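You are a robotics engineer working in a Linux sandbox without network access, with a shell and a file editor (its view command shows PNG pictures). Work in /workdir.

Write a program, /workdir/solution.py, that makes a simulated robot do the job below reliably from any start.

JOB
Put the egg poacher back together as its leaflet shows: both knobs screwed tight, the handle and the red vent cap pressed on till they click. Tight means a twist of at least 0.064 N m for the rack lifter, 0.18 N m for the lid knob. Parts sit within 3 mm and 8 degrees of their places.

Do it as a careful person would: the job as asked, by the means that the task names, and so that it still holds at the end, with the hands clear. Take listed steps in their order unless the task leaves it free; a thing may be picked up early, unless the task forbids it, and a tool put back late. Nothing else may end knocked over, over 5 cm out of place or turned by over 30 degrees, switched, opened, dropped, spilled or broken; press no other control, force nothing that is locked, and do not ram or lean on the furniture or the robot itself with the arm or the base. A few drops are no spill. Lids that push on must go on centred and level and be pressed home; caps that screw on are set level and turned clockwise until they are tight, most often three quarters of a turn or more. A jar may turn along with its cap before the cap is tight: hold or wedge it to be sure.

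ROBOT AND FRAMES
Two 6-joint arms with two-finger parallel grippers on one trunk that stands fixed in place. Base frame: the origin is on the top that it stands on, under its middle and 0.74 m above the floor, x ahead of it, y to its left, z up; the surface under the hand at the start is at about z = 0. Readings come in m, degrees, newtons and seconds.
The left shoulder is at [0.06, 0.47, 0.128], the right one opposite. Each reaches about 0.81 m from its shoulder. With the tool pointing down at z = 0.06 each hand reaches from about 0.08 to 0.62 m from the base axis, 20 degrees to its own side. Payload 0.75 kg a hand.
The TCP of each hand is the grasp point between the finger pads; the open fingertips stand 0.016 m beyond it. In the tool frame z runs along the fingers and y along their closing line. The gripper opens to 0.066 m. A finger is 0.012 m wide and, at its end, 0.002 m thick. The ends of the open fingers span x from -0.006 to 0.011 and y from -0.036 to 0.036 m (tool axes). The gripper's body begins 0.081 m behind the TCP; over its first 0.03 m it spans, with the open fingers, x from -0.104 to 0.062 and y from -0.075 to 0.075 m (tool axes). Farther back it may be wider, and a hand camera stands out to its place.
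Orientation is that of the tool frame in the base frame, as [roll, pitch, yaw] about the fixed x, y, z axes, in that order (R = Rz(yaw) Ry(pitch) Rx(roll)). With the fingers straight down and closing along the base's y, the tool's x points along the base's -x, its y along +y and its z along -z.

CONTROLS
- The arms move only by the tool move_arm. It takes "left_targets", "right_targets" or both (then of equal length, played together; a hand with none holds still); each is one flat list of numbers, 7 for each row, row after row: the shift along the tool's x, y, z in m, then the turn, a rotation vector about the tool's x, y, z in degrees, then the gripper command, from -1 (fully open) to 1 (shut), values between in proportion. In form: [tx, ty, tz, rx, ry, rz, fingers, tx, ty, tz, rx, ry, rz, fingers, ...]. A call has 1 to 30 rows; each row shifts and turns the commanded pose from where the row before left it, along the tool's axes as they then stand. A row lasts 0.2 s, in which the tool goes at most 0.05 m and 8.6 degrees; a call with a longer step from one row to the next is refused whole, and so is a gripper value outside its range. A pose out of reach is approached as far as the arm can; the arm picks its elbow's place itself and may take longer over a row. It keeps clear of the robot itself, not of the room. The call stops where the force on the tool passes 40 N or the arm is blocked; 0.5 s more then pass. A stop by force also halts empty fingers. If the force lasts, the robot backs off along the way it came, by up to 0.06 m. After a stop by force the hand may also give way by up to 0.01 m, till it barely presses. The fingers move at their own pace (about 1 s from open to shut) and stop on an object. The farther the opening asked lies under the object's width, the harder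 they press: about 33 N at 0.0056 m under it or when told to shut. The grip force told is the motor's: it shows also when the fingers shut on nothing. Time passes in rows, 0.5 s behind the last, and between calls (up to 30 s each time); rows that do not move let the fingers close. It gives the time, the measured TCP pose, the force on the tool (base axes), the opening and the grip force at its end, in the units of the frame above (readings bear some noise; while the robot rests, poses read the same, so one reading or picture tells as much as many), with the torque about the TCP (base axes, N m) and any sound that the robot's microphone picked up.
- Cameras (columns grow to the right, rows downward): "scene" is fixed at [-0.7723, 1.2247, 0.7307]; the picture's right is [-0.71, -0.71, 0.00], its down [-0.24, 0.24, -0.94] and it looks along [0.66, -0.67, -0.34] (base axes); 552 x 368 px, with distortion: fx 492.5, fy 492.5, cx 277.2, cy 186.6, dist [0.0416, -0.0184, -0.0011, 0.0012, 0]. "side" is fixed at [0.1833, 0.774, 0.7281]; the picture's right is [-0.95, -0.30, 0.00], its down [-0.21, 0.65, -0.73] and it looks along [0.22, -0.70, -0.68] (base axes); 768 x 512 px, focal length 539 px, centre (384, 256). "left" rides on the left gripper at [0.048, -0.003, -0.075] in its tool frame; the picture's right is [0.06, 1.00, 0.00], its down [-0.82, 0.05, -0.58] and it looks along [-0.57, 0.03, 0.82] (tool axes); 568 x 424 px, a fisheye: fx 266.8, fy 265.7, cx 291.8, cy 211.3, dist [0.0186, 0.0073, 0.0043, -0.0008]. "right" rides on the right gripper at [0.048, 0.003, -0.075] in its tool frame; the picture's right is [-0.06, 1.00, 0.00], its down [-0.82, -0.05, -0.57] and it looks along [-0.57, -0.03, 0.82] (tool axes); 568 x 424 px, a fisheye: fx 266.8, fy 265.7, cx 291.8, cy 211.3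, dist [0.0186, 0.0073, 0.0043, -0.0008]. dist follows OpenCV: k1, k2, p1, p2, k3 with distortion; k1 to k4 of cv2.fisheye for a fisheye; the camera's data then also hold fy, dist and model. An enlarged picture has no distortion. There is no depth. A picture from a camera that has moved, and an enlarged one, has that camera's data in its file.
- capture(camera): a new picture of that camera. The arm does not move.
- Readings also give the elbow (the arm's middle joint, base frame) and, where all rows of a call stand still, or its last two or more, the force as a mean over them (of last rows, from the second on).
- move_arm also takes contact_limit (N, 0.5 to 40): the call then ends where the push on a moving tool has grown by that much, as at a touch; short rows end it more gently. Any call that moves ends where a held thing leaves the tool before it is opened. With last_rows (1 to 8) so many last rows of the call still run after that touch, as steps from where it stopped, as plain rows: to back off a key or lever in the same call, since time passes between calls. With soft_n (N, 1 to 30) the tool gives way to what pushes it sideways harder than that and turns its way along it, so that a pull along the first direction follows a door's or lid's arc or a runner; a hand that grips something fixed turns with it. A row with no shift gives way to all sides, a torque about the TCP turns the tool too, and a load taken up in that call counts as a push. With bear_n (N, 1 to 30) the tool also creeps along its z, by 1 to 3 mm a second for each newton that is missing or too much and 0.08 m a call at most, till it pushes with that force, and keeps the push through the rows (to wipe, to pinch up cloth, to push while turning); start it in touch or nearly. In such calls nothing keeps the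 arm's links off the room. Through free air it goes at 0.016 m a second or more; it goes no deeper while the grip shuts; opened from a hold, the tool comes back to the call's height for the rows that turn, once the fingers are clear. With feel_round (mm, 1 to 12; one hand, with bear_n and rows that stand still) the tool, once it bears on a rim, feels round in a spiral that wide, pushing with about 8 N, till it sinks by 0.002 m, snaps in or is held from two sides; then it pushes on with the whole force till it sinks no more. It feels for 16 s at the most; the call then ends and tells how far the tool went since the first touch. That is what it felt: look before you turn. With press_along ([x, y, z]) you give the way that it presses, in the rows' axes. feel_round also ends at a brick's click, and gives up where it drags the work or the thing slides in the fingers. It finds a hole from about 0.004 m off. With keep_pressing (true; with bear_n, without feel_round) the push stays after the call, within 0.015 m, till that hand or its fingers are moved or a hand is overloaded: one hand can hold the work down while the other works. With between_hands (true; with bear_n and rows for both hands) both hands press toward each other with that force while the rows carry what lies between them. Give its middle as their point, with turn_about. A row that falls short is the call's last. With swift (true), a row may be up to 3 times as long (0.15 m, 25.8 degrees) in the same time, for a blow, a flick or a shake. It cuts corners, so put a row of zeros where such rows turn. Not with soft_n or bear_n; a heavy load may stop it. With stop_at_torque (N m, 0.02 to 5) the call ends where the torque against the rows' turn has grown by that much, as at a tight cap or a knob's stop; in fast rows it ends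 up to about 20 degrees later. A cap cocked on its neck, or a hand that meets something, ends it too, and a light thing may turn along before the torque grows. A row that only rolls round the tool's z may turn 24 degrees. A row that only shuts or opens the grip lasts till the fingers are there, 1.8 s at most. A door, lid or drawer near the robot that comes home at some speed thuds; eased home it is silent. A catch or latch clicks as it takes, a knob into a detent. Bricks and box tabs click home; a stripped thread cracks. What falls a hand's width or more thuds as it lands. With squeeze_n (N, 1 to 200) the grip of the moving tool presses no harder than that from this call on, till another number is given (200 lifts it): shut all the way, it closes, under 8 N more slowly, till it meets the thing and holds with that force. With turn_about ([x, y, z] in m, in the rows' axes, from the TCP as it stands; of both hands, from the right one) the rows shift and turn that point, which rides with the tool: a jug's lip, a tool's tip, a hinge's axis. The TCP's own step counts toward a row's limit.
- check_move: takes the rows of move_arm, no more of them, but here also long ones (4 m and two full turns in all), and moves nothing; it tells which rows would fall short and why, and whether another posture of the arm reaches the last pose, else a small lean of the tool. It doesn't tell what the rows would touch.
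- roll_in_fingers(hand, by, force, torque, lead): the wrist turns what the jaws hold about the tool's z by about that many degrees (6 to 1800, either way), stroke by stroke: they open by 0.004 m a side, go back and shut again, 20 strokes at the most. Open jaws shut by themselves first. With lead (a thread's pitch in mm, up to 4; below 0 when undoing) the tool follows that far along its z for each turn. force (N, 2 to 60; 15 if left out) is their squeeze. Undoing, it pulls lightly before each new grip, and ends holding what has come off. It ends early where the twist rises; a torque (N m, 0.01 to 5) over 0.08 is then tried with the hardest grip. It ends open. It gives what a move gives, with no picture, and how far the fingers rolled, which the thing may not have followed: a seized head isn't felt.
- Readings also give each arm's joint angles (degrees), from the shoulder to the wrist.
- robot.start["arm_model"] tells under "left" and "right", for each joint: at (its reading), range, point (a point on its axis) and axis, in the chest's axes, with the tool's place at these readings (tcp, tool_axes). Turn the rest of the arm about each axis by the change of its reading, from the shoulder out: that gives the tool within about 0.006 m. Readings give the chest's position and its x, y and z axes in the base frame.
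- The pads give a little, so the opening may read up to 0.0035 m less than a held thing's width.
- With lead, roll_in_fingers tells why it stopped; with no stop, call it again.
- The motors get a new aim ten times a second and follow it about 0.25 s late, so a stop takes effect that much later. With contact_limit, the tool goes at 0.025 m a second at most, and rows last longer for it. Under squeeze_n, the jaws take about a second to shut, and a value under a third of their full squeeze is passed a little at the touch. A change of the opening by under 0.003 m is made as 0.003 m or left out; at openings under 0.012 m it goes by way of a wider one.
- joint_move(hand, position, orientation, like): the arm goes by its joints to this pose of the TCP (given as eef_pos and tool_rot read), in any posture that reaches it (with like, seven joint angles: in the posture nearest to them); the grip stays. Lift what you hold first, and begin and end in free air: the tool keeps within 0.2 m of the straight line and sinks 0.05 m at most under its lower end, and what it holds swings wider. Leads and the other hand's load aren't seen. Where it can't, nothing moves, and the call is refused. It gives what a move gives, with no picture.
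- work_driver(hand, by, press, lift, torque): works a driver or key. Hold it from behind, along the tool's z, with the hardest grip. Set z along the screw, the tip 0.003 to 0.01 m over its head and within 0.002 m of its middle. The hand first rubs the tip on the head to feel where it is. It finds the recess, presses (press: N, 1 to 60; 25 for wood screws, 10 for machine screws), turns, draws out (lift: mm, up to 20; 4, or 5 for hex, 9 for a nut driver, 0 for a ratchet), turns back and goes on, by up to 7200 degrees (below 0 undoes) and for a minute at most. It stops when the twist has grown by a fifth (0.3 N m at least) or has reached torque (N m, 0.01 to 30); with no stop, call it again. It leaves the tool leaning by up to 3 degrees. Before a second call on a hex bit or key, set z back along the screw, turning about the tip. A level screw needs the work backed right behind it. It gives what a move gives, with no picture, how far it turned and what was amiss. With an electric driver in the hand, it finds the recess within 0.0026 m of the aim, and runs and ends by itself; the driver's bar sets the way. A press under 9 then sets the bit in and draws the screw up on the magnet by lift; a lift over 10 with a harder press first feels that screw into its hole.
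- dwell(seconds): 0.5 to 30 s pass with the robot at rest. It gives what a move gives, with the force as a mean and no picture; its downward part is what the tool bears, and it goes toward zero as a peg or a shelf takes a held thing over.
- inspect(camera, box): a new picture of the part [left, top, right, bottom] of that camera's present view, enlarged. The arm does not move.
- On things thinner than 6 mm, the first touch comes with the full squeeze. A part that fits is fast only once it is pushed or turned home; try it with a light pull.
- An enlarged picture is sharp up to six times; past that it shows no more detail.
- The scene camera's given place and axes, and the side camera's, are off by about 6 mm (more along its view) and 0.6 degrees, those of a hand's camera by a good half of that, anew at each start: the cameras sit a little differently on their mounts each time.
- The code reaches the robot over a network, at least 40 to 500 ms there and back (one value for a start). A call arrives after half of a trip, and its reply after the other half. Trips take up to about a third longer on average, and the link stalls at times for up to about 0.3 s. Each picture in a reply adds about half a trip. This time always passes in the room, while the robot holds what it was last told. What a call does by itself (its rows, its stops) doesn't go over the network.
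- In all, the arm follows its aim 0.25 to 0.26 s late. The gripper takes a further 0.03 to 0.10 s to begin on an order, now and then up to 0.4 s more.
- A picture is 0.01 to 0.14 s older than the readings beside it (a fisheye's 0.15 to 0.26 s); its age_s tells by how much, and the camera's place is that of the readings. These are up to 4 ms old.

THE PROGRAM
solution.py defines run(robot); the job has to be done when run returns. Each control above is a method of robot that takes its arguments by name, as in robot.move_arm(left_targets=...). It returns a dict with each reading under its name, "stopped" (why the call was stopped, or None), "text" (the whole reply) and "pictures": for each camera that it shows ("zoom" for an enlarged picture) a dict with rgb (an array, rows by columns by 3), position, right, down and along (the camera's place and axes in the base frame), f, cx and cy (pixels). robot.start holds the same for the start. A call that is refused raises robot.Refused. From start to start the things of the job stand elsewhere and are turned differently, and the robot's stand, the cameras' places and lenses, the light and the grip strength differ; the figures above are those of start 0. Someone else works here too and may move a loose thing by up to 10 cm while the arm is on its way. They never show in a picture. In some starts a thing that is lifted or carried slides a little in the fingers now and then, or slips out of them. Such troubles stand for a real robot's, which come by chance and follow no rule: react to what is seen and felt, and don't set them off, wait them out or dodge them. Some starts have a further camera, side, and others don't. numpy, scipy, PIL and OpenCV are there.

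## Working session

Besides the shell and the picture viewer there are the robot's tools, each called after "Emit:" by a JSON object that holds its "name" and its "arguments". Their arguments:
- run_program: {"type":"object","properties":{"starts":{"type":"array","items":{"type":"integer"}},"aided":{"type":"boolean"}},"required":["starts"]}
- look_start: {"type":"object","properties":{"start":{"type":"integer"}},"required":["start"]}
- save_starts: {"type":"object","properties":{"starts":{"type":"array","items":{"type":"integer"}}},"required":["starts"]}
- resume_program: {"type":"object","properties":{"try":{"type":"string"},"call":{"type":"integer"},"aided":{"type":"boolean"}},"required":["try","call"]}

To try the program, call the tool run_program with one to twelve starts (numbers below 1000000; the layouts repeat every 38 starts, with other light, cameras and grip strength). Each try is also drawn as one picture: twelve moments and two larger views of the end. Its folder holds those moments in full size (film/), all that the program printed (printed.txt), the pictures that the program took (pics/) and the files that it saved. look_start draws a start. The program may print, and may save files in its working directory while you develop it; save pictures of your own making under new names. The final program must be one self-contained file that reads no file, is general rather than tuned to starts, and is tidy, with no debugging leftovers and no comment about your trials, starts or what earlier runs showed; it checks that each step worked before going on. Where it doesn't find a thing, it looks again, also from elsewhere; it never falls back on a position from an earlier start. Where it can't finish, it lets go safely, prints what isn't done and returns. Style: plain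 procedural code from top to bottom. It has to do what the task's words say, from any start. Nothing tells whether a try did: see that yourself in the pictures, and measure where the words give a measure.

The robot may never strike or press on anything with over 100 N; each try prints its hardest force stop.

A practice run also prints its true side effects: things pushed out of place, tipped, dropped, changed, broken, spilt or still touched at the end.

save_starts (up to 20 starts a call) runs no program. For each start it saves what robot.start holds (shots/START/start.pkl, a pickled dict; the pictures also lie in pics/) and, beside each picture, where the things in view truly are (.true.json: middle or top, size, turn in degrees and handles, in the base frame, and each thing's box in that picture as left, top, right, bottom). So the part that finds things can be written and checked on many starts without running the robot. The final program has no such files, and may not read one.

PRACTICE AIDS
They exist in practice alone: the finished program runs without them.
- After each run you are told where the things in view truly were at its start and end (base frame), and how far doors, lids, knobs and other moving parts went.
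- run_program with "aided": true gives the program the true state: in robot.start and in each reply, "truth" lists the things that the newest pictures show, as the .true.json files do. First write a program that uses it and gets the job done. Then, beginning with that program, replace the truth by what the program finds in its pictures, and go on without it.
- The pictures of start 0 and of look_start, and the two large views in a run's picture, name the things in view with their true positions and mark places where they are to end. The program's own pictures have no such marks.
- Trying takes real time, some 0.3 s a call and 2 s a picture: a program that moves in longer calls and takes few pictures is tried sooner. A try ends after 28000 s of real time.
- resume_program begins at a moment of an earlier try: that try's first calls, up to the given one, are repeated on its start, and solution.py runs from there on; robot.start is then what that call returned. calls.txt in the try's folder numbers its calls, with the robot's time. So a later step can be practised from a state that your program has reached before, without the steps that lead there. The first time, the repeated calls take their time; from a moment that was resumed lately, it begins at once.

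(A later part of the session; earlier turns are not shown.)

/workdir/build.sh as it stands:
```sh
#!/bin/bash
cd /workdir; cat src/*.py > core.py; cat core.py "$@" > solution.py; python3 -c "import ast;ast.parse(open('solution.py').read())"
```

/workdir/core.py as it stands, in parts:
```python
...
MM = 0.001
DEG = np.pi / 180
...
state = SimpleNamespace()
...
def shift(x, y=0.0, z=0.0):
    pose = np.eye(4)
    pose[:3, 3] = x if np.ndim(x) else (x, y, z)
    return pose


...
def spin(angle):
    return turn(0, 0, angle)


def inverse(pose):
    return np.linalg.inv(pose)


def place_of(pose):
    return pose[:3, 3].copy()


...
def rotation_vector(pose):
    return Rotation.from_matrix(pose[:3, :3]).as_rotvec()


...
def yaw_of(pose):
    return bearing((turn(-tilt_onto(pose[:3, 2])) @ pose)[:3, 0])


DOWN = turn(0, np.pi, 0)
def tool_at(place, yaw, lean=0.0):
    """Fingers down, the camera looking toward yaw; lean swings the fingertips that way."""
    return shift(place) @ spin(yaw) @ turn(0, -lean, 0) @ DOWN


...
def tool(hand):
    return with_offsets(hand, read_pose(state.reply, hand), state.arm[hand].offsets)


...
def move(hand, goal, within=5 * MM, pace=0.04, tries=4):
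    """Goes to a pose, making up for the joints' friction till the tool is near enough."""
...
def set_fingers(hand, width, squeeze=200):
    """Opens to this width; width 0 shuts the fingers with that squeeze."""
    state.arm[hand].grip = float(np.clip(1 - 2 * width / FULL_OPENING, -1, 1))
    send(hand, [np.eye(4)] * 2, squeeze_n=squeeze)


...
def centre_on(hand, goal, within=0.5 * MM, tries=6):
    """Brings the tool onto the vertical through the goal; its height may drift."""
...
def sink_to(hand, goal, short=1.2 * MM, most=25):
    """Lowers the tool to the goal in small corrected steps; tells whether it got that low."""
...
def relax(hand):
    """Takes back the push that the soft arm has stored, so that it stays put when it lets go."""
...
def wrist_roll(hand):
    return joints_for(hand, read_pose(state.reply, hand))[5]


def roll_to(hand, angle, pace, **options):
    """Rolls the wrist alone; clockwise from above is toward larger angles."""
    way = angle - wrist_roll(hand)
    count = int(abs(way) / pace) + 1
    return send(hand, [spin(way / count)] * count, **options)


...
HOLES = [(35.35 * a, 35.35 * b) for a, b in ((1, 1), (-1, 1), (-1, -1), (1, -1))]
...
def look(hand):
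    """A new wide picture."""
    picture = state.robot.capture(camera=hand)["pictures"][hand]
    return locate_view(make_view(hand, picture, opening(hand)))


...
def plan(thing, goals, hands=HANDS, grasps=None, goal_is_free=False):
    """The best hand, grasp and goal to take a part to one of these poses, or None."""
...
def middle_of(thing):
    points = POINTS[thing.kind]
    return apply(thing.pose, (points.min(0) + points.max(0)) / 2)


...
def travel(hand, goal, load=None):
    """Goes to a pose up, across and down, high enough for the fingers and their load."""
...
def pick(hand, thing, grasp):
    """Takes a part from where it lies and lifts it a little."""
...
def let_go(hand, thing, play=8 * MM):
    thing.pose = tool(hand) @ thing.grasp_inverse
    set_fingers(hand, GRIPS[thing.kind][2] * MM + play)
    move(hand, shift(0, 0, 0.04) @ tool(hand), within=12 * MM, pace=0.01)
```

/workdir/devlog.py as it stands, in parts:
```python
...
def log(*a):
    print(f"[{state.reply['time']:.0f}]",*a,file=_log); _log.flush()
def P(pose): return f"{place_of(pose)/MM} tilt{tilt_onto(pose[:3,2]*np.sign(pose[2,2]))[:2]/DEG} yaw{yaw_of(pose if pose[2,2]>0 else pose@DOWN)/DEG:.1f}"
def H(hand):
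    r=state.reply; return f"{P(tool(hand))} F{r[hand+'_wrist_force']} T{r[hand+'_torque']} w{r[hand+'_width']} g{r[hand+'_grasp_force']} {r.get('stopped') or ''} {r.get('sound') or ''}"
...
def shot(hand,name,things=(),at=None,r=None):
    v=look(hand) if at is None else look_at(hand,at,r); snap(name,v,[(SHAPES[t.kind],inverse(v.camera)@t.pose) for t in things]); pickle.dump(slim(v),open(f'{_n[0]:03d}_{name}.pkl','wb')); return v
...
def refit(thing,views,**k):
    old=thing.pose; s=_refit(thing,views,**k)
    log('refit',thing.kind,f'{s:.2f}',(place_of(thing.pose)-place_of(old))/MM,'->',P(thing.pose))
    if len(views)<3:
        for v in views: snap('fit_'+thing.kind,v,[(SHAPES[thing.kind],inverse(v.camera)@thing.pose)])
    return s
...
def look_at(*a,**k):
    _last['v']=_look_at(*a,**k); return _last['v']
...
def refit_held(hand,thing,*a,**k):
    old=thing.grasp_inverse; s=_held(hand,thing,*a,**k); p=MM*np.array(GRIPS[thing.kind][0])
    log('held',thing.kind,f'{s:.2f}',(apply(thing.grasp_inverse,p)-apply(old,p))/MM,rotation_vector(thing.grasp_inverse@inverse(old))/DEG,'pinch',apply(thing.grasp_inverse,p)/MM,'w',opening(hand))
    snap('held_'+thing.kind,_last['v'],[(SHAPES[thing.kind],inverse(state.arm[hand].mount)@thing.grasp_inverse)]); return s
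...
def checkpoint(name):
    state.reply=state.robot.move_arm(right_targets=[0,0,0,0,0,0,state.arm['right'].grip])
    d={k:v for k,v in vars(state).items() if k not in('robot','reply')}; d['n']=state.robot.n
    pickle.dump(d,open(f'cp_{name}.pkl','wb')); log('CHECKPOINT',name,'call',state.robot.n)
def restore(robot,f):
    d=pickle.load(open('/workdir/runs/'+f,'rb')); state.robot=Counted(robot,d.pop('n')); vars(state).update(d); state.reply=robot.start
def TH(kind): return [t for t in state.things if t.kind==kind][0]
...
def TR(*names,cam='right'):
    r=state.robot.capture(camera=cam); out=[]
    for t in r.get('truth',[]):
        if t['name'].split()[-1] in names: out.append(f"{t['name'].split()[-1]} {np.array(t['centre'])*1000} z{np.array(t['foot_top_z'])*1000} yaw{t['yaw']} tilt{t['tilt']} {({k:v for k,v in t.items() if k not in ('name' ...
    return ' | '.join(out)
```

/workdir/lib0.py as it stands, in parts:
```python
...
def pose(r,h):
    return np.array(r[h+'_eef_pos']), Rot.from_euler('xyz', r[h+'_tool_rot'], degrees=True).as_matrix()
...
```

```bash
cd /workdir; cat devlog.py dev.py; for f in tmp/e1.py tmp/e2.py tmp/e3.py tmp/e4.py tmp/e5.py tmp/e6.py; do echo "#### $f"; cat $f; done; ls runs
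```

```text
# ---- development only
import pickle, time, sys, os
np.set_printoptions(suppress=True,linewidth=220,precision=1)
_log=open('log.txt','w')
def log(*a):
    print(f"[{state.reply['time']:.0f}]",*a,file=_log); _log.flush()
def P(pose): return f"{place_of(pose)/MM} tilt{tilt_onto(pose[:3,2]*np.sign(pose[2,2]))[:2]/DEG} yaw{yaw_of(pose if pose[2,2]>0 else pose@DOWN)/DEG:.1f}"
def H(hand):
    r=state.reply; return f"{P(tool(hand))} F{r[hand+'_wrist_force']} T{r[hand+'_torque']} w{r[hand+'_width']} g{r[hand+'_grasp_force']} {r.get('stopped') or ''} {r.get('sound') or ''}"
def slim(v):
    d=dict(vars(v)); d.pop('image',0); d.pop('free',None); return d
_n=[0]
def overlay(view,items):
    im=view.rgb.copy()
    for c in cv2.findContours(view.free.astype(np.uint8),cv2.RETR_LIST,cv2.CHAIN_APPROX_NONE)[0]: cv2.polylines(im,[c],True,(0,120,255),1)
    for shape,T in items:
        uv=to_pixels(view,apply(T,outline(shape,T)[0]))
        for u,v in uv[is_free(view,uv)]: cv2.circle(im,(int(u*16),int(v*16)),10,(255,0,255),-1,cv2.LINE_AA,4)
    return im
def snap(name,view,items=()):
    _n[0]+=1; cv2.imwrite(f'{_n[0]:03d}_{name}.jpg',overlay(view,items)[...,::-1])
def shot(hand,name,things=(),at=None,r=None):
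    v=look(hand) if at is None else look_at(hand,at,r); snap(name,v,[(SHAPES[t.kind],inverse(v.camera)@t.pose) for t in things]); pickle.dump(slim(v),open(f'{_n[0]:03d}_{name}.pkl','wb')); return v
_refit=refit
def refit(thing,views,**k):
    old=thing.pose; s=_refit(thing,views,**k)
    log('refit',thing.kind,f'{s:.2f}',(place_of(thing.pose)-place_of(old))/MM,'->',P(thing.pose))
    if len(views)<3:
        for v in views: snap('fit_'+thing.kind,v,[(SHAPES[thing.kind],inverse(v.camera)@thing.pose)])
    return s
_last={}
_look_at=look_at
def look_at(*a,**k):
    _last['v']=_look_at(*a,**k); return _last['v']
_held=refit_held
def refit_held(hand,thing,*a,**k):
    old=thing.grasp_inverse; s=_held(hand,thing,*a,**k); p=MM*np.array(GRIPS[thing.kind][0])
    log('held',thing.kind,f'{s:.2f}',(apply(thing.grasp_inverse,p)-apply(old,p))/MM,rotation_vector(thing.grasp_inverse@inverse(old))/DEG,'pinch',apply(thing.grasp_inverse,p)/MM,'w',opening(hand))
    snap('held_'+thing.kind,_last['v'],[(SHAPES[thing.kind],inverse(state.arm[hand].mount)@thing.grasp_inverse)]); return s
class Counted:
    def __init__(s,r,n=0): s.r=r; s.n=n; s.start=r.start; s.Refused=r.Refused
    def __getattr__(s,k):
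        def f(**a):
            s.n+=1; out=getattr(s.r,k)(**a)
            if k not in('capture','inspect'):
                extra=[l for l in out.get('text','').split('\n') if l and not l.startswith(('left_','right_','chest','time','right joints','left joints'))]
                if extra: print('   call',s.n,k,{x:y for x,y in a.items() if 'targets' not in x},'|',' / '.join(extra),[x for x in out if not x.startswith(('left','right','chest','time','text','pictures','stopped','truth'))],file=_log)
            return out
        return f
def checkpoint(name):
    state.reply=state.robot.move_arm(right_targets=[0,0,0,0,0,0,state.arm['right'].grip])
    d={k:v for k,v in vars(state).items() if k not in('robot','reply')}; d['n']=state.robot.n
    pickle.dump(d,open(f'cp_{name}.pkl','wb')); log('CHECKPOINT',name,'call',state.robot.n)
def restore(robot,f):
    d=pickle.load(open('/workdir/runs/'+f,'rb')); state.robot=Counted(robot,d.pop('n')); vars(state).update(d); state.reply=robot.start
def TH(kind): return [t for t in state.things if t.kind==kind][0]
def truth_things(robot,views,ref):
    import json,glob
    tr=robot.start['truth']; b=[t for t in tr if t['name']=='poacher board'][0]
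    off=state.board@inverse(shift(b['centre'][0],b['centre'][1],0)@spin((b['yaw']+90)*DEG)); state.things=[]
    for t in tr:
        k=t['name'].split()[-1]
        if k in SHAPES:
            p=off@shift(t['centre'][0],t['centre'][1],t['foot_top_z'][0])@spin(t['yaw']*DEG+(np.pi/2 if k=='cup' else 0))@shift(-.016 if k=='pan' else 0)
            th=SimpleNamespace(kind=k,pose=p); state.things.append(th); refit(th,views,side=3*MM,height=.1*MM,tilt=.01*DEG,yaw=1*DEG)
def TR(*names,cam='right'):
    r=state.robot.capture(camera=cam); out=[]
    for t in r.get('truth',[]):
        if t['name'].split()[-1] in names: out.append(f"{t['name'].split()[-1]} {np.array(t['centre'])*1000} z{np.array(t['foot_top_z'])*1000} yaw{t['yaw']} tilt{t['tilt']} {({k:v for k,v in t.items() if k not in ('name','centre','size','yaw','tilt','foot_top_z','box')}) or ''}")
    return ' | '.join(out)
import pickle, glob, json, sys, time
sys.path.insert(0,'/workdir')
from core import *
import core
np.set_printoptions(suppress=True,linewidth=200,precision=2)
def load(f): return pickle.load(open(f,'rb'))
def fake(s): begin(SimpleNamespace(start=load(f'/workdir/shots/{s}/start.pkl')))
def oldview(f,h):
    p=load(f); return locate_view(make_view(h,p,p['r'][h+'_width']))
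def truths(s):
    th={}
    for f in sorted(glob.glob(f'/workdir/shots/{s}/pics/*.true.json')):
        for t in json.load(open(f))['things']: th[(t['name'],tuple(t['centre']))]=t
    return list(th.values())
def overlay(view,items,sc=1,mask=True,local=False):
    im=cv2.resize(view.rgb,None,fx=sc,fy=sc,interpolation=cv2.INTER_CUBIC)
    if mask:
        for c in cv2.findContours(cv2.resize(view.free.astype(np.uint8),None,fx=sc,fy=sc),cv2.RETR_LIST,cv2.CHAIN_APPROX_NONE)[0]: cv2.polylines(im,[c],True,(0,120,255),1)
    for shape,pose in items:
        T=pose if local else inverse(view.camera)@pose
        uv=to_pixels(view,apply(T,outline(shape,T)[0]))
        for u,v in uv[is_free(view,uv)]: cv2.circle(im,(int(((u+.5)*sc-.5)*16),int(((v+.5)*sc-.5)*16)),12,(255,0,255),-1,cv2.LINE_AA,4)
    return im
def sheet(ims,out='/workdir/tmp/a.png',cols=3,w=None):
    w=w or ims[0].shape[1]; ims=[cv2.resize(i,(w,int(i.shape[0]*w/i.shape[1])),interpolation=cv2.INTER_AREA) for i in ims]; h=max(i.shape[0] for i in ims)
    W=np.zeros((h*((len(ims)+cols-1)//cols),w*cols,3),np.uint8)
    for k,i in enumerate(ims): W[k//cols*h:k//cols*h+i.shape[0],k%cols*w:k%cols*w+w]=i
    cv2.imwrite(out,W[...,::-1])
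def unslim(d):
    v=SimpleNamespace(**d); v.image=cv2.GaussianBlur(np.sqrt(v.rgb.astype(np.float32) + 8), (0, 0), 0.7); return v
def load_survey(d,verbose=False):
    S=load(d+'/survey.pkl'); begin(SimpleNamespace(start=S['start']))
    V=[unslim(v) for v in S['views']]; T=[unslim(v) for v in S['tips']]
    sh=[calibrate_mount(h,[v for v in V[::2]+T if v.hand==h]) for h in HANDS]
    V=[locate_view(v) for v in V]
    share,arms,board=calibrate_joints(V,state.board)
    for h in HANDS: state.arm[h].offsets,state.arm[h].mount=arms[h]
    state.board=board
    if verbose:
        print(d,np.array(sh),round(share,2),place_of(board)/MM,round(yaw_of(board)/DEG,2))
        for h in HANDS: a=state.arm[h]; print('  ',h,a.offsets/DEG,(place_of(a.mount)-place_of(a.read_mount))/MM,rotation_vector(a.mount@inverse(a.read_mount))/DEG)
    return [locate_view(v) for v in V],[locate_view(v) for v in T],S['start'].get('truth')
def load_close(d):
    S=load(d+'/close.pkl'); begin(SimpleNamespace(start=S['start']))
    for h in HANDS: state.arm[h].offsets,state.arm[h].mount=S['arm'][h]
    state.board=S['board']
    return [locate_view(unslim(v)) for v in S['views']],{k:[locate_view(unslim(v)) for v in vs] for k,vs in S['close'].items()},S['start']['truth']
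def truth_pose(tr,name,k=0):
    t=sorted([t for t in tr if t['name']==name],key=lambda t:t['centre'][1])[k]
    return shift(t['centre'][0],t['centre'][1],t['foot_top_z'][0])@spin(t['yaw']*DEG)
def fit_shape(groups,make,P,free,windows=(2,1.5,1,.7,.5,.5),spread=(.005,.005,1e-4,.1)):
    """groups: list of [views,pose]; per-view small shift allowed"""
    from scipy.spatial import cKDTree
    P=dict(P)
    for w in windows:
        sh=make(**P); J=[];R=[];W=[]; nv=sum(len(g[0]) for g in groups); n=len(free)+6*len(groups)+3*nv; vi=0; VS=3e-4
        dense=[]
        for k in [None]+list(free):
            Q=dict(P)
            if k: Q[k]+=.05
            s=make(**Q); s.spacing/=8; dense.append(s)
        for gi,g in enumerate(groups):
            for v in g[0]:
                if not hasattr(v,'d'): v.d=np.zeros(3)
                T=inverse(v.camera)@shift(v.d)@g[1]; e=find_edges(v,sh,T,w*MM); vi+=1
                if e is None: continue
                base=to_pixels(v,apply(T,e.points)); j=np.zeros((len(base),n))
                def off(s):
                    pts,tg,_=outline(s,T); px=to_pixels(v,apply(T,pts)); al=to_pixels(v,apply(T,pts+1e-4*tg))-px; al/=norm(al)[:,None]+1e-12
                    i=cKDTree(np.c_[px,30*al]).query(np.c_[base,30*np.c_[-e.across[:,1],e.across[:,0]]])[1]; nn=np.c_[al[i,1],-al[i,0]]
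                    return ((px[i]-base)*nn).sum(1)
                o0=off(dense[0]); mmpx=v.focal[0]*MM/norm(apply(T,e.points))
                for k in range(len(free)): j[:,k]=np.clip((off(dense[k+1])-o0)/.05,-1.5*mmpx,1.5*mmpx)
                sp=np.array([spread[0],spread[0],spread[1],spread[2],spread[2],spread[3]])
                for k in range(6):
                    T2=inverse(v.camera)@shift(v.d)@displaced(g[1],np.eye(6)[k]*sp*1e-3)
                    j[:,len(free)+6*gi+k]=((to_pixels(v,apply(T2,e.points))-base)*e.across).sum(1)*1e3
                for k in range(3): j[:,len(free)+6*len(groups)+3*(vi-1)+k]=j[:,len(free)+6*gi+k]/sp[k]*VS
                J.append(j*3/e.reach);R.append(e.miss*3/e.reach);W.append(e.weight)
        J=np.vstack(J);R=np.concatenate(R);W=np.concatenate(W); x=np.zeros(n)
        prior=np.r_[np.zeros(len(free)+6*len(groups)),np.concatenate([v.d/VS for g in groups for v in g[0]])]
        for _ in range(8):
            t=.3*W/(1+(R-J@x)**2)**2; x=np.linalg.solve(J.T*t@J+np.eye(n),J.T*t@R-prior)
        for k,f in enumerate(free): P[f]+=x[k]
        vi=0
        for gi,g in enumerate(groups):
            g[1]=displaced(g[1],x[len(free)+6*gi:][:6]*sp)
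            for v in g[0]: v.d=v.d+x[len(free)+6*len(groups)+3*vi:][:3]*VS; vi+=1
    print({k:round(float(v),2) for k,v in P.items()},'share',round(float(np.mean((abs(R-J@x)<1.5)*(W>.3))),2))
    for g in groups: print('   at',place_of(g[1])/MM,round(yaw_of(g[1])/DEG,1),'view shifts',np.array([norm(v.d)/MM for v in g[0]]))
    return P
#### tmp/e1.py
def run(robot):
    robot=Counted(robot)
    begin(robot); state.working=None
    V=calibrate(); truth_things(robot,V,None)
    checkpoint('survey')
    pan=TH('pan'); hand='right'; take_turn(hand)
    way=np.array([-.5,-.866,0]); 
    g=tool_at(place_of(pan.pose)+way*.0965+[0,0,.052],bearing(way)+np.pi/2)@shift(-.0035,0,-.011)
    travel(hand,shift(0,0,.05)@g); log(H(hand))
    refit(pan,[look(hand)]); g=tool_at(place_of(pan.pose)+way*.0965+[0,0,.052],bearing(way)+np.pi/2)@shift(-.0035,0,-.011)
    set_fingers(hand,.022); centre_on(hand,g); log(H(hand)); sink_to(hand,g); log(H(hand),P(g))
    set_fingers(hand,0); log(H(hand)); shot(hand,'rim',[pan])
    for i in range(6):
        nudge(hand,way*.011,rows=2); log(H(hand))
    set_fingers(hand,.022); pan.pose=shift((place_of(tool(hand))-place_of(g))*[1,1,0])@pan.pose; move(hand,shift(0,0,.07)@tool(hand)); set_fingers(hand,.066)
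    refit(pan,[look(hand)])
    checkpoint('dragged')
#### tmp/e2.py
def run(robot):
    restore(robot,'013_start27/cp_dragged.pkl')
    pan,rack=TH('pan'),TH('rack')
    t=time.time(); seats=[shift(0,0,.030)@spin(k*np.pi/2) for k in range(4)]
    p=plan(rack,[pan.pose@s for s in seats],goal_is_free=True); log('plan',p.hand,p.cost,P(rack.pose@p.grasp),P(p.goal@p.grasp),time.time()-t)
    hand=p.hand; seat=inverse(pan.pose)@p.goal
    pick(hand,rack,p.grasp); log(H(hand))
    travel(hand,shift(0,0,.05)@pan.pose@seat@inverse(rack.grasp_inverse),rack); log(H(hand))
    refit_held(hand,rack); shot(hand,'over',[pan,rack])
    goal=pan.pose@seat@inverse(rack.grasp_inverse)
    centre_on(hand,goal); sink_to(hand,shift(0,0,.034)@goal); log(H(hand),P(goal)); rack.pose=tool(hand)@rack.grasp_inverse; shot(hand,'over',[pan,rack])
    for dz in (.026,.02,.012,.005,0,-.005,-.01):
        ok=sink_to(hand,shift(0,0,dz)@goal); log(dz,ok,H(hand))
        if not ok: break
    refit_held(hand,rack); shot(hand,'in',[pan,rack])
    let_go(hand,rack); set_fingers(hand,.066); v=shot(hand,'after',[pan,rack]); refit(rack,[v],height=3*MM); refit(pan,[v],height=3*MM); log(P(inverse(pan.pose)@rack.pose))
    checkpoint('rack')
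#### tmp/e3.py
def run(robot):
    restore(robot,'014_start27/cp_rack.pkl')
    pan,handle=TH('pan'),TH('handle')
    seat=shift(.1785,0,.036)
    p=plan(handle,[pan.pose@seat],goal_is_free=True); log('plan',p.hand,p.cost,P(handle.pose@p.grasp),P(p.goal@p.grasp))
    hand=p.hand
    pick(hand,handle,p.grasp); log(H(hand))
    G=lambda dz: shift(0,0,dz)@pan.pose@seat@inverse(handle.grasp_inverse)
    travel(hand,G(.05),handle); log(H(hand))
    refit_held(hand,handle); centre_on(hand,G(0)); handle.pose=tool(hand)@handle.grasp_inverse
    v=shot(hand,'over',[pan,handle]); z=shot(hand,'overz',[pan,handle],apply(pan.pose,[.118,0,.04]),.05)
    sink_to(hand,G(.018)); centre_on(hand,G(0)); log(H(hand),P(G(0)))
    checkpoint('hover')
    handle.pose=tool(hand)@handle.grasp_inverse;shot(hand,'overz',[pan,handle],apply(pan.pose,[.118,0,.04]),.05)
    for dz in (.013,.009,.005):
        ok=sink_to(hand,G(dz)); log(dz,ok,H(hand))
        if not ok: break
    handle.pose=tool(hand)@handle.grasp_inverse;shot(hand,'touch',[pan,handle],apply(pan.pose,[.118,0,.04]),.05)
    for f in (10,20,30):
        send(hand,[np.eye(4)]*12,bear_n=f); log(f,H(hand)); handle.pose=tool(hand)@handle.grasp_inverse;shot(hand,'press',[pan,handle])
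    log(state.reply['text'])
    refit_held(hand,handle)
    let_go(hand,handle,.02); set_fingers(hand,.066); v=shot(hand,'after',[pan,handle]); refit(handle,[v],height=3*MM); refit(pan,[v],height=3*MM); log(P(inverse(pan.pose)@handle.pose))
    checkpoint('handle')
#### tmp/e4.py
def run(robot):
    restore(robot,'015_start27/cp_hover.pkl')
    pan,handle=TH('pan'),TH('handle'); hand='right'
    seat=shift(.1785,0,.036)
    G=lambda dz: shift(0,0,dz)@pan.pose@seat@inverse(handle.grasp_inverse)
    for dz in (.013,.009,.005):
        ok=sink_to(hand,G(dz)); log(dz,ok,H(hand))
    for f in (3,6,10,14,18,22,26,30):
        send(hand,[np.eye(4)]*8,bear_n=f); log(f,H(hand))
    for i in range(8):
        nudge(hand,np.array([0,0,.004])); log(H(hand))
    shot(hand,'pull',[pan])
#### tmp/e5.py
def run(robot):
    restore(robot,'015_start27/cp_handle.pkl')
    pan,rack,lifter=TH('pan'),TH('rack'),TH('lifter')
    rack.pose=shift(.001,.002,0)@rack.pose
    p=plan(lifter,[rack.pose@shift(0,0,.008)@spin(y) for y in ANY_YAW],goal_is_free=True); log('plan',p.hand,p.cost,P(lifter.pose@p.grasp),P(p.goal@p.grasp))
    hand=p.hand; seat=inverse(rack.pose)@p.goal
    pick(hand,lifter,p.grasp); log(H(hand))
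    G=lambda dz: shift(0,0,dz)@rack.pose@seat@inverse(lifter.grasp_inverse)
    travel(hand,G(.04),lifter); log(H(hand))
    refit_held(hand,lifter); refit(rack,[look_at(hand,place_of(rack.pose),.08)],height=2*MM,tilt=1*DEG)
    centre_on(hand,G(0)); sink_to(hand,G(.018)); centre_on(hand,G(0)); log(H(hand),P(G(0)))
    refit(rack,[look_at(hand,place_of(rack.pose),.07)],side=2*MM,height=2*MM,tilt=1*DEG); centre_on(hand,G(0),.3*MM); log(H(hand),P(G(0)))
    checkpoint('hover')
    for dz in (.013,.010,.007,.004,.001):
        ok=sink_to(hand,G(dz)); log(dz,ok,H(hand))
        if not ok: break
    lifter.pose=tool(hand)@lifter.grasp_inverse;shot(hand,'touch',[rack,lifter],place_of(lifter.pose),.05)
    checkpoint('touch')
    send(hand,[np.eye(4)]*5,bear_n=4); log(H(hand))
    for i in range(3):
        send(hand,[spin(10*DEG)]*5,bear_n=4,stop_at_torque=.1); log('turn',H(hand))
    shot(hand,'turned',[rack])
    for i in range(3):
        state.reply=state.robot.roll_in_fingers(hand=hand,by=720,force=15,torque=.1,lead=1.0); log('roll',H(hand)); shot(hand,'rolled',[rack])
    checkpoint('rolled')
#### tmp/e6.py
def run(robot):
    restore(robot,'017_start27/cp_touch.pkl')
    pan,rack,lifter=TH('pan'),TH('rack'),TH('lifter'); hand='right'
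    relax(hand); log(wrist_roll(hand)/DEG,H(hand)); log(TR('rack','lifter'))
    level=place_of(tool(hand))
    for i in range(9):
        z0=tool(hand)[2,3]
        ok=roll_to(hand,150*DEG,15*DEG,bear_n=5,stop_at_torque=.1); log('turn',round(wrist_roll(hand)/DEG),H(hand)); log('    ',TR('rack','lifter'))
        if not ok: break
        level=place_of(tool(hand)); level[2]=max(.0795-.0008*i,.075)
        relax(hand); nudge(hand,np.array([0,0,.003]))
        set_fingers(hand,.034); roll_to(hand,-150*DEG,23*DEG)
        g=tool(hand); g[:3,3]=level
        if tool(hand)[2,3]<level[2]-.002: move(hand,shift(0,0,.003)@g,within=3*MM)
        centre_on(hand,g,.8*MM); sink_to(hand,g)
        set_fingers(hand,0); log('shut',H(hand)); log('    ',TR('rack','lifter'))
    checkpoint('tight')
    for i in range(6):
        send(hand,[spin(3*DEG)]*2,bear_n=12); log('more',round(wrist_roll(hand)/DEG),H(hand)); log('    ',TR('rack','lifter'))
    shot(hand,'s',[rack])
002_start0
004_start9
005_start0
006_start0
007_start1
007_start5
008_start1
009_start1
011_start0
011_start14
011_start2
011_start9
012_start20
012_start27
013_start27
014_start27
015_start27
016_start27
017_start27
018_start27
019_start27
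020_start27
```

View /workdir/start0/pics/000_side.png

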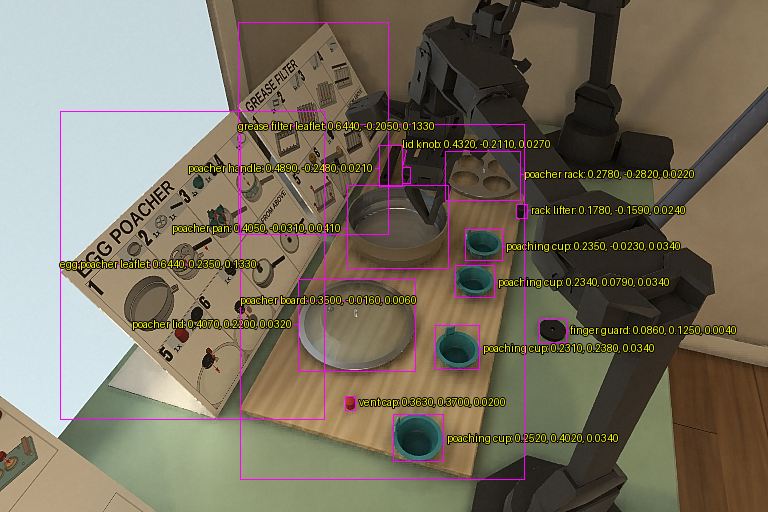

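```bash
cd /workdir; ls runs/020_start27; tail -30 runs/020_start27/log.txt | cut -c1-230; cat runs/020_start27/printed.txt | tail -5
cat > tmp/e7.py <<'EOF'
def rows_call(hand,rows,**o):
    flat=[float(v) for step,g in rows for v in (*step[:3,3],*rotation_vector(step)/DEG,g)]
    state.reply=state.robot.move_arm(**{hand+'_targets':flat},**o)
    return not state.reply['stopped']
def run(robot):
    restore(robot,'017_start27/cp_touch.pkl')
    pan,rack,lifter=TH('pan'),TH('rack'),TH('lifter'); hand='right'
    relax(hand); log(wrist_roll(hand)/DEG,H(hand)); log(TR('pan','rack','lifter'))
    axis=place_of(rack.pose); log(axis/MM)
    ok=roll_to(hand,130*DEG,15*DEG,bear_n=5,stop_at_torque=.1); log('turn',round(wrist_roll(hand)/DEG),H(hand)); log('    ',TR('pan','rack','lifter'))
    z=tool(hand)[2,3]
    relax(hand); set_fingers(hand,.034); log('open',H(hand)); roll_to(hand,-125*DEG,23*DEG); log('back',H(hand))
    op=state.arm[hand].grip
    for i in range(11):
        g=tool_at((axis[0],axis[1],z+.002-.0007*i),yaw_of(tool(hand)@DOWN))
        if tool(hand)[2,3]<g[2,3]-.002: move(hand,shift(0,0,.003)@g,within=3*MM)
        centre_on(hand,g,.8*MM); sink_to(hand,g); log('ready',round(wrist_roll(hand)/DEG),H(hand))
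        ok=rows_call(hand,[(np.eye(4),1)]+[(spin(15*DEG),1)]*17+[(np.eye(4),op)]+[(spin(-255/11*DEG),op)]*11,bear_n=5,stop_at_torque=.1)
        log('stroke',round(wrist_roll(hand)/DEG),H(hand)); log('    ',TR('pan','rack','lifter'))
        if not ok: break
    state.arm[hand].grip=1
    checkpoint('tight')
EOF
./build.sh devlog.py tmp/e7.py
```

```text
001_s.jpg
001_s.pkl
calls.txt
cp_tight.pkl
film
film.png
log.txt
pics
printed.txt
solution.py
[386] shut [372.9 -33.1  77.4] tilt[-2.  0.] yaw-156.9 F[-11.3, -13.6, -0.6] T[0.22, -0.24, 0.0] w0.0192 g32.5  
[386]      rack [381. -35.  50.] z[40. 60.] yaw-92.0 tilt0  | lifter [381. -35.  64.] z[52. 77.] yaw-50.0 tilt0 
[391] turn 150 [373.2 -30.8  75.8] tilt[-1.  -0.3] yaw-96.1 F[3.1, 2.4, 10.5] T[-0.29, 0.66, 0.04] w0.0192 g33.3  
[391]      rack [382. -34.  50.] z[40. 60.] yaw-92.0 tilt0  | lifter [382. -34.  64.] z[51. 76.] yaw10.0 tilt0 
[409] shut [373.2 -30.5  74.6] tilt[-2.  -0.1] yaw-156.8 F[10.1, 12.7, 9.5] T[-0.29, 0.3, 0.03] w0.0192 g32.9  
[409]      rack [380. -33.  50.] z[40. 60.] yaw-93.0 tilt0  | lifter [380. -33.  64.] z[51. 76.] yaw10.0 tilt0 
[414] turn 150 [372.8 -28.3  73.3] tilt[-0.9 -0.4] yaw-95.7 F[-2.9, -2.8, 4.4] T[0.32, -0.15, 0.09] w0.0192 g33.2  
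[414]      rack [381. -32.  50.] z[40. 60.] yaw-93.0 tilt0  | lifter [381. -32.  63.] z[51. 75.] yaw71.0 tilt0 
[428] shut [373.6 -28.8  76.2] tilt[-2.1 -0.4] yaw-156.3 F[-12.6, -18.9, 0.4] T[0.16, -0.33, 0.08] w0.0192 g33.1  
[428]      rack [379. -32.  50.] z[40. 60.] yaw-92.0 tilt0  | lifter [379. -32.  63.] z[51. 75.] yaw70.0 tilt0 
[434] turn 150 [374.1 -24.4  74.4] tilt[-0.8 -0.7] yaw-95.4 F[4.2, 4.4, 9.7] T[-0.17, 0.53, 0.03] w0.0192 g32.9  
[434]      rack [383. -29.  50.] z[40. 60.] yaw-92.0 tilt0  | lifter [383. -29.  62.] z[50. 74.] yaw130.0 tilt0 
[448] shut [376.2 -24.1  75.1] tilt[-1.7 -0.3] yaw-156.8 F[12.2, 15.8, 11.7] T[-0.5, 0.34, -0.01] w0.0192 g32.4  
[448]      rack [381. -27.  50.] z[40. 60.] yaw-90.0 tilt0  | lifter [381. -27.  62.] z[50. 74.] yaw130.0 tilt0 
   call 316 move_arm {'bear_n': 5, 'stop_at_torque': 0.1} | stopped in row 16 (right hand): the torque grew by the amount asked; the commanded pose is now the measured one []
[452] turn 60 [373.6 -20.3  73.9] tilt[-0.8 -0.3] yaw-6.2 F[-4.2, -5.5, -1.1] T[0.01, -0.09, -0.05] w0.0189 g33.1 stopped in row 16 (right hand): the torque grew by the amount asked; the commanded pose is now the measured one 
[452]      rack [386. -22.  50.] z[40. 60.] yaw-95.0 tilt0  | lifter [386. -22.  61.] z[49. 74.] yaw-75.0 tilt0 
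[454] CHECKPOINT tight call 318
[455] more 65 [373.6 -19.6  73.7] tilt[-0.4 -0.7] yaw-10.7 F[1.0, 2.0, 9.2] T[-0.66, 0.37, 0.17] w0.0189 g33.1  
[455]      rack [386. -22.  50.] z[40. 60.] yaw-96.0 tilt0  | lifter [386. -22.  61.] z[49. 74.] yaw-80.0 tilt0 
[457] more 70 [374.1 -18.4  73.6] tilt[ 0.4 -1.2] yaw-15.7 F[9.1, 11.5, 16.2] T[-0.5, 0.18, 0.41] w0.0189 g33.0  
[457]      rack [387. -21.  50.] z[40. 60.] yaw-96.0 tilt0  | lifter [387. -21.  61.] z[49. 74.] yaw-82.0 tilt0 
[458] more 76 [373.1 -17.2  73.5] tilt[ 0.6 -1.2] yaw-21.8 F[-2.9, -1.1, 9.0] T[-0.18, 0.09, 0.32] w0.0181 g32.5  
[458]      rack [387. -21.  50.] z[40. 60.] yaw-96.0 tilt0  | lifter [387. -21.  61.] z[49. 74.] yaw-82.0 tilt0 
[460] more 82 [373.2 -15.8  73.2] tilt[ 0.9 -1.3] yaw-27.6 F[4.2, 7.2, 20.6] T[-0.57, 0.29, 0.39] w0.0178 g32.7  
[460]      rack [388. -20.  50.] z[40. 60.] yaw-97.0 tilt0  | lifter [388. -20.  61.] z[49. 74.] yaw-82.0 tilt0 
[462] more 88 [373.2 -15.   73. ] tilt[ 1.2 -1.5] yaw-33.1 F[2.5, 4.3, 15.1] T[-0.5, 0.16, 0.56] w0.0178 g33.1  
[462]      rack [388. -20.  50.] z[40. 60.] yaw-98.0 tilt0  | lifter [388. -20.  61.] z[49. 74.] yaw-83.0 tilt0 
[464] more 93 [373.8 -14.8  73.2] tilt[ 1.2 -1.7] yaw-38.7 F[6.0, 8.6, 18.7] T[-0.63, 0.26, 0.59] w0.0178 g32.8  
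[464]      rack [388. -21.  50.] z[40. 60.] yaw-101.0 tilt0  | lifter [388. -21.  61.] z[49. 74.] yaw-86.0 tilt0 
```

Emit:
{"name": "resume_program", "arguments": {"try": "017_start27", "call": 224, "aided": true}}

```text
start 27: the program ran to its end; ended at 453 s after 80 calls; force stops 0; side effects: po post is still touched; picture: runs/021_start27/film.png
truly, at the start (base frame, m): poacher pan middle [0.405, -0.001, 0.041], turned -90.0 degrees; poacher rack middle [0.275, -0.25, 0.022], turned -90.0 degrees; poaching cup middle [0.138, 0.323, 0.022], turned 127.0 degrees; poaching cup middle [0.235, 0.213, 0.034], turned -125.0 degrees; poaching cup middle [0.121, 0.102, 0.022], turned 36.0 degrees; poaching cup middle [0.235, 0.009, 0.034], turned -100.0 degrees; poacher lid middle [0.41, 0.25, 0.032], turned -90.0 degrees; finger guard middle [0.205, -0.08, 0.016], turned -90.0 degrees; rack lifter middle [0.265, -0.11, 0.024], turned -90.0 degrees; lid knob middle [0.486, -0.207, 0.027], turned -49.0 degrees; vent cap middle [0.439, 0.383, 0.02], turned 109.0 degrees; poacher handle middle [0.422, -0.23, 0.021], turned -98.0 degrees; poacher board middle [0.35, 0.015, 0.006], turned -90.0 degrees; grease filter leaflet middle [0.644, -0.205, 0.133], turned -90.0 degrees; egg poacher leaflet middle [0.644, 0.235, 0.133], turned -90.0 degrees
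truly, at the end (base frame, m): poacher pan middle [0.379, -0.054, 0.041], turned -92.0 degrees; poacher rack middle [0.381, -0.04, 0.05], turned -100.0 degrees; poaching cup middle [0.138, 0.323, 0.022], turned 127.0 degrees; poaching cup middle [0.235, 0.213, 0.034], turned -125.0 degrees; poaching cup middle [0.121, 0.102, 0.022], turned 36.0 degrees; poaching cup middle [0.235, 0.009, 0.034], turned -100.0 degrees; poacher lid middle [0.41, 0.25, 0.032], turned -90.0 degrees; finger guard middle [0.205, -0.08, 0.016], turned -90.0 degrees; rack lifter middle [0.381, -0.04, 0.061], turned -81.0 degrees; lid knob middle [0.486, -0.207, 0.027], turned -49.0 degrees; vent cap middle [0.439, 0.383, 0.02], turned 109.0 degrees; poacher handle middle [0.372, -0.217, 0.057], turned -92.0 degrees; poacher board middle [0.35, 0.015, 0.006], turned -90.0 degrees; grease filter leaflet middle [0.644, -0.205, 0.133], turned -90.0 degrees; egg poacher leaflet middle [0.644, 0.235, 0.133], turned -90.0 degrees
```

```bash
cd /workdir; cat runs/021_start27/log.txt | cut -c1-260
```

```text
[304] -5.130691603713472 [369.8 -39.3  79.5] tilt[ 0.1 -1. ] yaw58.6 F[-9.7, -12.8, 0.3] T[0.46, -0.34, 0.01] w0.0192 g33.0  
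[304] pan [378. -54.  41.] z[12. 70.] yaw-92.0 tilt0  | rack [379. -41.  50.] z[40. 60.] yaw-92.0 tilt0  | lifter [379. -41.  67.] z[55. 80.] yaw-77.0 tilt0 
[304] [370.9 -39.2  41.5]
[308] turn 130 [370.1 -39.3  78.7] tilt[-0.  -1.1] yaw-76.2 F[4.5, 4.9, 15.5] T[-0.45, 0.58, 0.01] w0.0192 g33.0  
[308]      pan [378. -54.  41.] z[12. 70.] yaw-92.0 tilt0  | rack [379. -41.  50.] z[40. 60.] yaw-92.0 tilt0  | lifter [379. -41.  67.] z[55. 79.] yaw148.0 tilt0 
[311] open [369.4 -39.1  79.3] tilt[-0.2 -0.9] yaw-76.4 F[-4.1, -5.6, -1.9] T[0.19, -0.24, 0.0] w0.034 g0.1  
[314] back [368.9 -41.3  77.3] tilt[-0.9 -0.5] yaw177.8 F[-5.9, -8.6, -0.3] T[0.01, 0.08, 0.0] w0.034 g0.0  
[320] ready -125 [372.1 -38.1  80.9] tilt[ 0.2 -0.2] yaw178.1 F[3.3, 3.6, 4.2] T[-0.34, 0.19, 0.03] w0.034 g0.0  
[328] stroke -124 [371.3 -38.6  77.7] tilt[0.  0.3] yaw177.0 F[-3.5, -4.7, 0.3] T[-0.04, 0.1, -0.02] w0.0337 g0.1  
[328]      pan [379. -53.  41.] z[12. 70.] yaw-92.0 tilt0  | rack [381. -38.  50.] z[40. 60.] yaw-93.0 tilt0  | lifter [381. -38.  66.] z[54. 79.] yaw-99.0 tilt0 
[334] ready -124 [370.4 -39.5  80.4] tilt[-0.3  0.1] yaw176.9 F[13.8, 17.8, 1.6] T[-0.35, 0.11, 0.03] w0.0337 g0.0  
[342] stroke -123 [369.2 -40.2  85.4] tilt[ 0.4 -0.1] yaw176.0 F[0.6, -0.6, -1.8] T[0.02, 0.07, -0.04] w0.0344 g0.1  
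[342]      pan [379. -53.  41.] z[12. 70.] yaw-92.0 tilt0  | rack [381. -36.  50.] z[40. 60.] yaw-93.0 tilt0  | lifter [381. -36.  66.] z[53. 78.] yaw17.0 tilt0 
[353] ready -123 [371.5 -39.4  79.7] tilt[ 0.2 -0.1] yaw175.9 F[3.5, 4.1, 5.4] T[-0.28, 0.25, 0.03] w0.0344 g0.0  
[361] stroke -122 [370.3 -40.1  75.8] tilt[-0.3  0.3] yaw175.1 F[-0.2, 0.1, 2.1] T[-0.25, 0.26, -0.02] w0.034 g0.1  
[361]      pan [379. -53.  41.] z[12. 70.] yaw-92.0 tilt0  | rack [381. -39.  50.] z[40. 60.] yaw-93.0 tilt0  | lifter [381. -39.  65.] z[53. 77.] yaw132.0 tilt0 
[364] ready -122 [371.2 -39.2  79.4] tilt[-0.2  0.2] yaw175.3 F[-2.1, -3.4, -4.0] T[0.25, -0.28, 0.08] w0.034 g0.0  
[373] stroke -121 [370.8 -39.1  85.6] tilt[ 0.1 -0. ] yaw174.1 F[-8.1, -10.5, -3.2] T[0.28, -0.06, -0.03] w0.034 g0.0  
[373]      pan [379. -53.  41.] z[12. 70.] yaw-92.0 tilt0  | rack [382. -38.  50.] z[40. 60.] yaw-93.0 tilt0  | lifter [382. -38.  64.] z[52. 77.] yaw-114.0 tilt0 
[377] ready -122 [370.9 -39.6  78. ] tilt[ 0.2 -0.2] yaw174.8 F[0.4, 0.5, -0.2] T[0.2, -0.07, -0.02] w0.034 g0.0  
[385] stroke -121 [370.1 -40.5  78.4] tilt[-0. -0.] yaw173.7 F[1.9, 2.1, 1.7] T[-0.13, 0.23, -0.03] w0.034 g0.0  
[385]      pan [379. -54.  41.] z[12. 70.] yaw-92.0 tilt0  | rack [380. -38.  50.] z[40. 60.] yaw-92.0 tilt0  | lifter [380. -38.  64.] z[51. 76.] yaw1.0 tilt0 
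[390] ready -121 [370.8 -38.6  76.4] tilt[-0.  -0.1] yaw174.0 F[-3.0, -5.7, 0.8] T[-0.22, 0.1, 0.0] w0.034 g0.0  
[398] stroke -120 [370.9 -38.1  71.5] tilt[-0.1  0.2] yaw173.3 F[4.3, 6.4, 2.5] T[-0.23, 0.11, -0.02] w0.034 g0.1  
[398]      pan [379. -54.  41.] z[12. 70.] yaw-92.0 tilt0  | rack [381. -38.  50.] z[40. 60.] yaw-93.0 tilt0  | lifter [381. -38.  63.] z[51. 75.] yaw114.0 tilt0 
[408] ready -120 [370.7 -39.5  76.9] tilt[ 0.3 -0.2] yaw173.4 F[13.5, 17.8, 1.4] T[-0.26, 0.25, -0.05] w0.034 g0.1  
[419] stroke -120 [370.3 -40.9  80.2] tilt[ 0.6 -0.3] yaw172.7 F[-2.0, -1.6, -2.5] T[-0.05, -0.05, -0.01] w0.0337 g0.1  
[419]      pan [379. -54.  41.] z[12. 70.] yaw-92.0 tilt0  | rack [382. -38.  50.] z[40. 60.] yaw-93.0 tilt0  | lifter [382. -38.  62.] z[50. 74.] yaw-139.0 tilt0 
[432] ready -120 [370.8 -38.8  76. ] tilt[0.1 0. ] yaw172.7 F[2.8, 3.1, 5.2] T[-0.3, 0.26, -0.03] w0.0337 g0.0  
[441] stroke -119 [370.7 -40.9  68.8] tilt[-0.5  0.3] yaw171.9 F[-0.3, 0.5, 1.9] T[-0.16, 0.23, -0.04] w0.034 g0.1  
[441]      pan [379. -54.  41.] z[12. 70.] yaw-92.0 tilt0  | rack [381. -39.  50.] z[40. 60.] yaw-93.0 tilt0  | lifter [381. -39.  62.] z[49. 74.] yaw-25.0 tilt0 
[448] ready -119 [371.6 -39.5  75. ] tilt[-0.1  0.1] yaw171.7 F[11.8, 15.0, 1.6] T[-0.24, 0.27, 0.0] w0.034 g0.1  
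   call 302 move_arm {'bear_n': 5, 'stop_at_torque': 0.1} | stopped in row 7 (right hand): the torque grew by the amount asked; the commanded pose is now the measured one []
[451] stroke -60 [372.  -38.5  74.6] tilt[ 0.7 -0.6] yaw113.4 F[-3.9, -5.5, -0.3] T[0.31, -0.03, -0.1] w0.0192 g33.0 stopped in row 7 (right hand): the torque grew by the amount asked; the commanded pose is now the measured one 
[451]      pan [379. -54.  41.] z[12. 70.] yaw-92.0 tilt0  | rack [381. -40.  50.] z[40. 60.] yaw-101.0 tilt0  | lifter [381. -40.  61.] z[49. 74.] yaw-81.0 tilt0 
[453] CHECKPOINT tight call 304
```

```bash
cd /workdir
cat > tmp/e8.py <<'EOF'
def seat_it(hand,thing,base,seat,hover,near,radius):
    G=lambda dz: shift(0,0,dz)@base.pose@seat@inverse(thing.grasp_inverse)
    travel(hand,G(hover),thing); log(H(hand))
    refit_held(hand,thing); refit(base,[look(hand)],side=3*MM,height=1.5*MM,tilt=.5*DEG,yaw=2*DEG)
    centre_on(hand,G(0)); sink_to(hand,G(near)); centre_on(hand,G(0)); log(H(hand),P(G(0)))
    return G
def run(robot):
    restore(robot,'015_start27/cp_handle.pkl')
    pan,rack=TH('pan'),TH('rack'); rack.pose=shift(.001,.002,0)@rack.pose
    cups=[t for t in state.things if t.kind=='cup']
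    seats=[shift(x*MM,y*MM,-.0177)@spin(np.arctan2(y,x)) for x,y in HOLES]
    for c in cups:
        for s in seats:
            p=plan(c,[rack.pose@s],goal_is_free=True); log(P(c.pose),'->',place_of(rack.pose@s)/MM,p and (p.hand,round(p.cost,1),P(p.goal@p.grasp)))
    for n in range(3):
        opts=[(p.cost,i,j,p) for i,c in enumerate(cups) for j,s in enumerate(seats) for p in [plan(c,[rack.pose@s],goal_is_free=True)] if p]
        if not opts: break
        _,i,j,p=min(opts,key=lambda o:o[0]); c=cups.pop(i); s=seats.pop(j); hand=p.hand
        log('CUP',P(c.pose),hand,P(p.goal@p.grasp))
        pick(hand,c,p.grasp); log(H(hand)); log(TR('cup',cam=hand))
        G=seat_it(hand,c,rack,s,.055,.032,.08)
        c.pose=tool(hand)@c.grasp_inverse; shot(hand,'over',[rack,c])
        for dz in (.02,.012,.006,.002):
            ok=sink_to(hand,G(dz)); log(dz,ok,H(hand))
            if not ok: break
        relax(hand); log(H(hand)); c.pose=tool(hand)@c.grasp_inverse; shot(hand,'in',[rack,c]);  log(TR('cup','rack',cam=hand))
        let_go(hand,c,.009); log(H(hand)); set_fingers(hand,.05); c.pose=rack.pose@s
        v=look_at(hand,middle_of(c),.06); refit(c,[v],height=2*MM,tilt=2*DEG); log(P(inverse(rack.pose@s)@c.pose)); log(TR('cup','rack',cam=hand))
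        checkpoint(f'cup{n}')
EOF
./build.sh devlog.py tmp/e8.py
```

```text
(no output)
```

Emit:
{"name": "resume_program", "arguments": {"try": "015_start27", "call": 181, "aided": true}}

```text
start 27: the program ran to its end; ended at 469 s after 182 calls; force stops 0; side effects: none; picture: runs/022_start27/film.png
truly, at the start (base frame, m): poacher pan middle [0.405, -0.001, 0.041], turned -90.0 degrees; poacher rack middle [0.275, -0.25, 0.022], turned -90.0 degrees; poaching cup middle [0.138, 0.323, 0.022], turned 127.0 degrees; poaching cup middle [0.235, 0.213, 0.034], turned -125.0 degrees; poaching cup middle [0.121, 0.102, 0.022], turned 36.0 degrees; poaching cup middle [0.235, 0.009, 0.034], turned -100.0 degrees; poacher lid middle [0.41, 0.25, 0.032], turned -90.0 degrees; finger guard middle [0.205, -0.08, 0.016], turned -90.0 degrees; rack lifter middle [0.265, -0.11, 0.024], turned -90.0 degrees; lid knob middle [0.486, -0.207, 0.027], turned -49.0 degrees; vent cap middle [0.439, 0.383, 0.02], turned 109.0 degrees; poacher handle middle [0.422, -0.23, 0.021], turned -98.0 degrees; poacher board middle [0.35, 0.015, 0.006], turned -90.0 degrees; grease filter leaflet middle [0.644, -0.205, 0.133], turned -90.0 degrees; egg poacher leaflet middle [0.644, 0.235, 0.133], turned -90.0 degrees
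truly, at the end (base frame, m): poacher pan middle [0.378, -0.054, 0.041], turned -92.0 degrees; poacher rack middle [0.379, -0.04, 0.05], turned -92.0 degrees; poaching cup middle [0.343, -0.073, 0.047], turned 134.0 degrees; poaching cup middle [0.417, -0.004, 0.047], turned -49.0 degrees; poaching cup middle [0.345, -0.001, 0.047], turned 44.0 degrees; poaching cup middle [0.235, 0.009, 0.034], turned -100.0 degrees; poacher lid middle [0.41, 0.25, 0.032], turned -90.0 degrees; finger guard middle [0.205, -0.08, 0.016], turned -90.0 degrees; rack lifter middle [0.265, -0.11, 0.024], turned -90.0 degrees; lid knob middle [0.486, -0.207, 0.027], turned -49.0 degrees; vent cap middle [0.439, 0.383, 0.02], turned 109.0 degrees; poacher handle middle [0.372, -0.217, 0.057], turned -92.0 degrees; poacher board middle [0.35, 0.015, 0.006], turned -90.0 degrees; grease filter leaflet middle [0.644, -0.205, 0.133], turned -90.0 degrees
```

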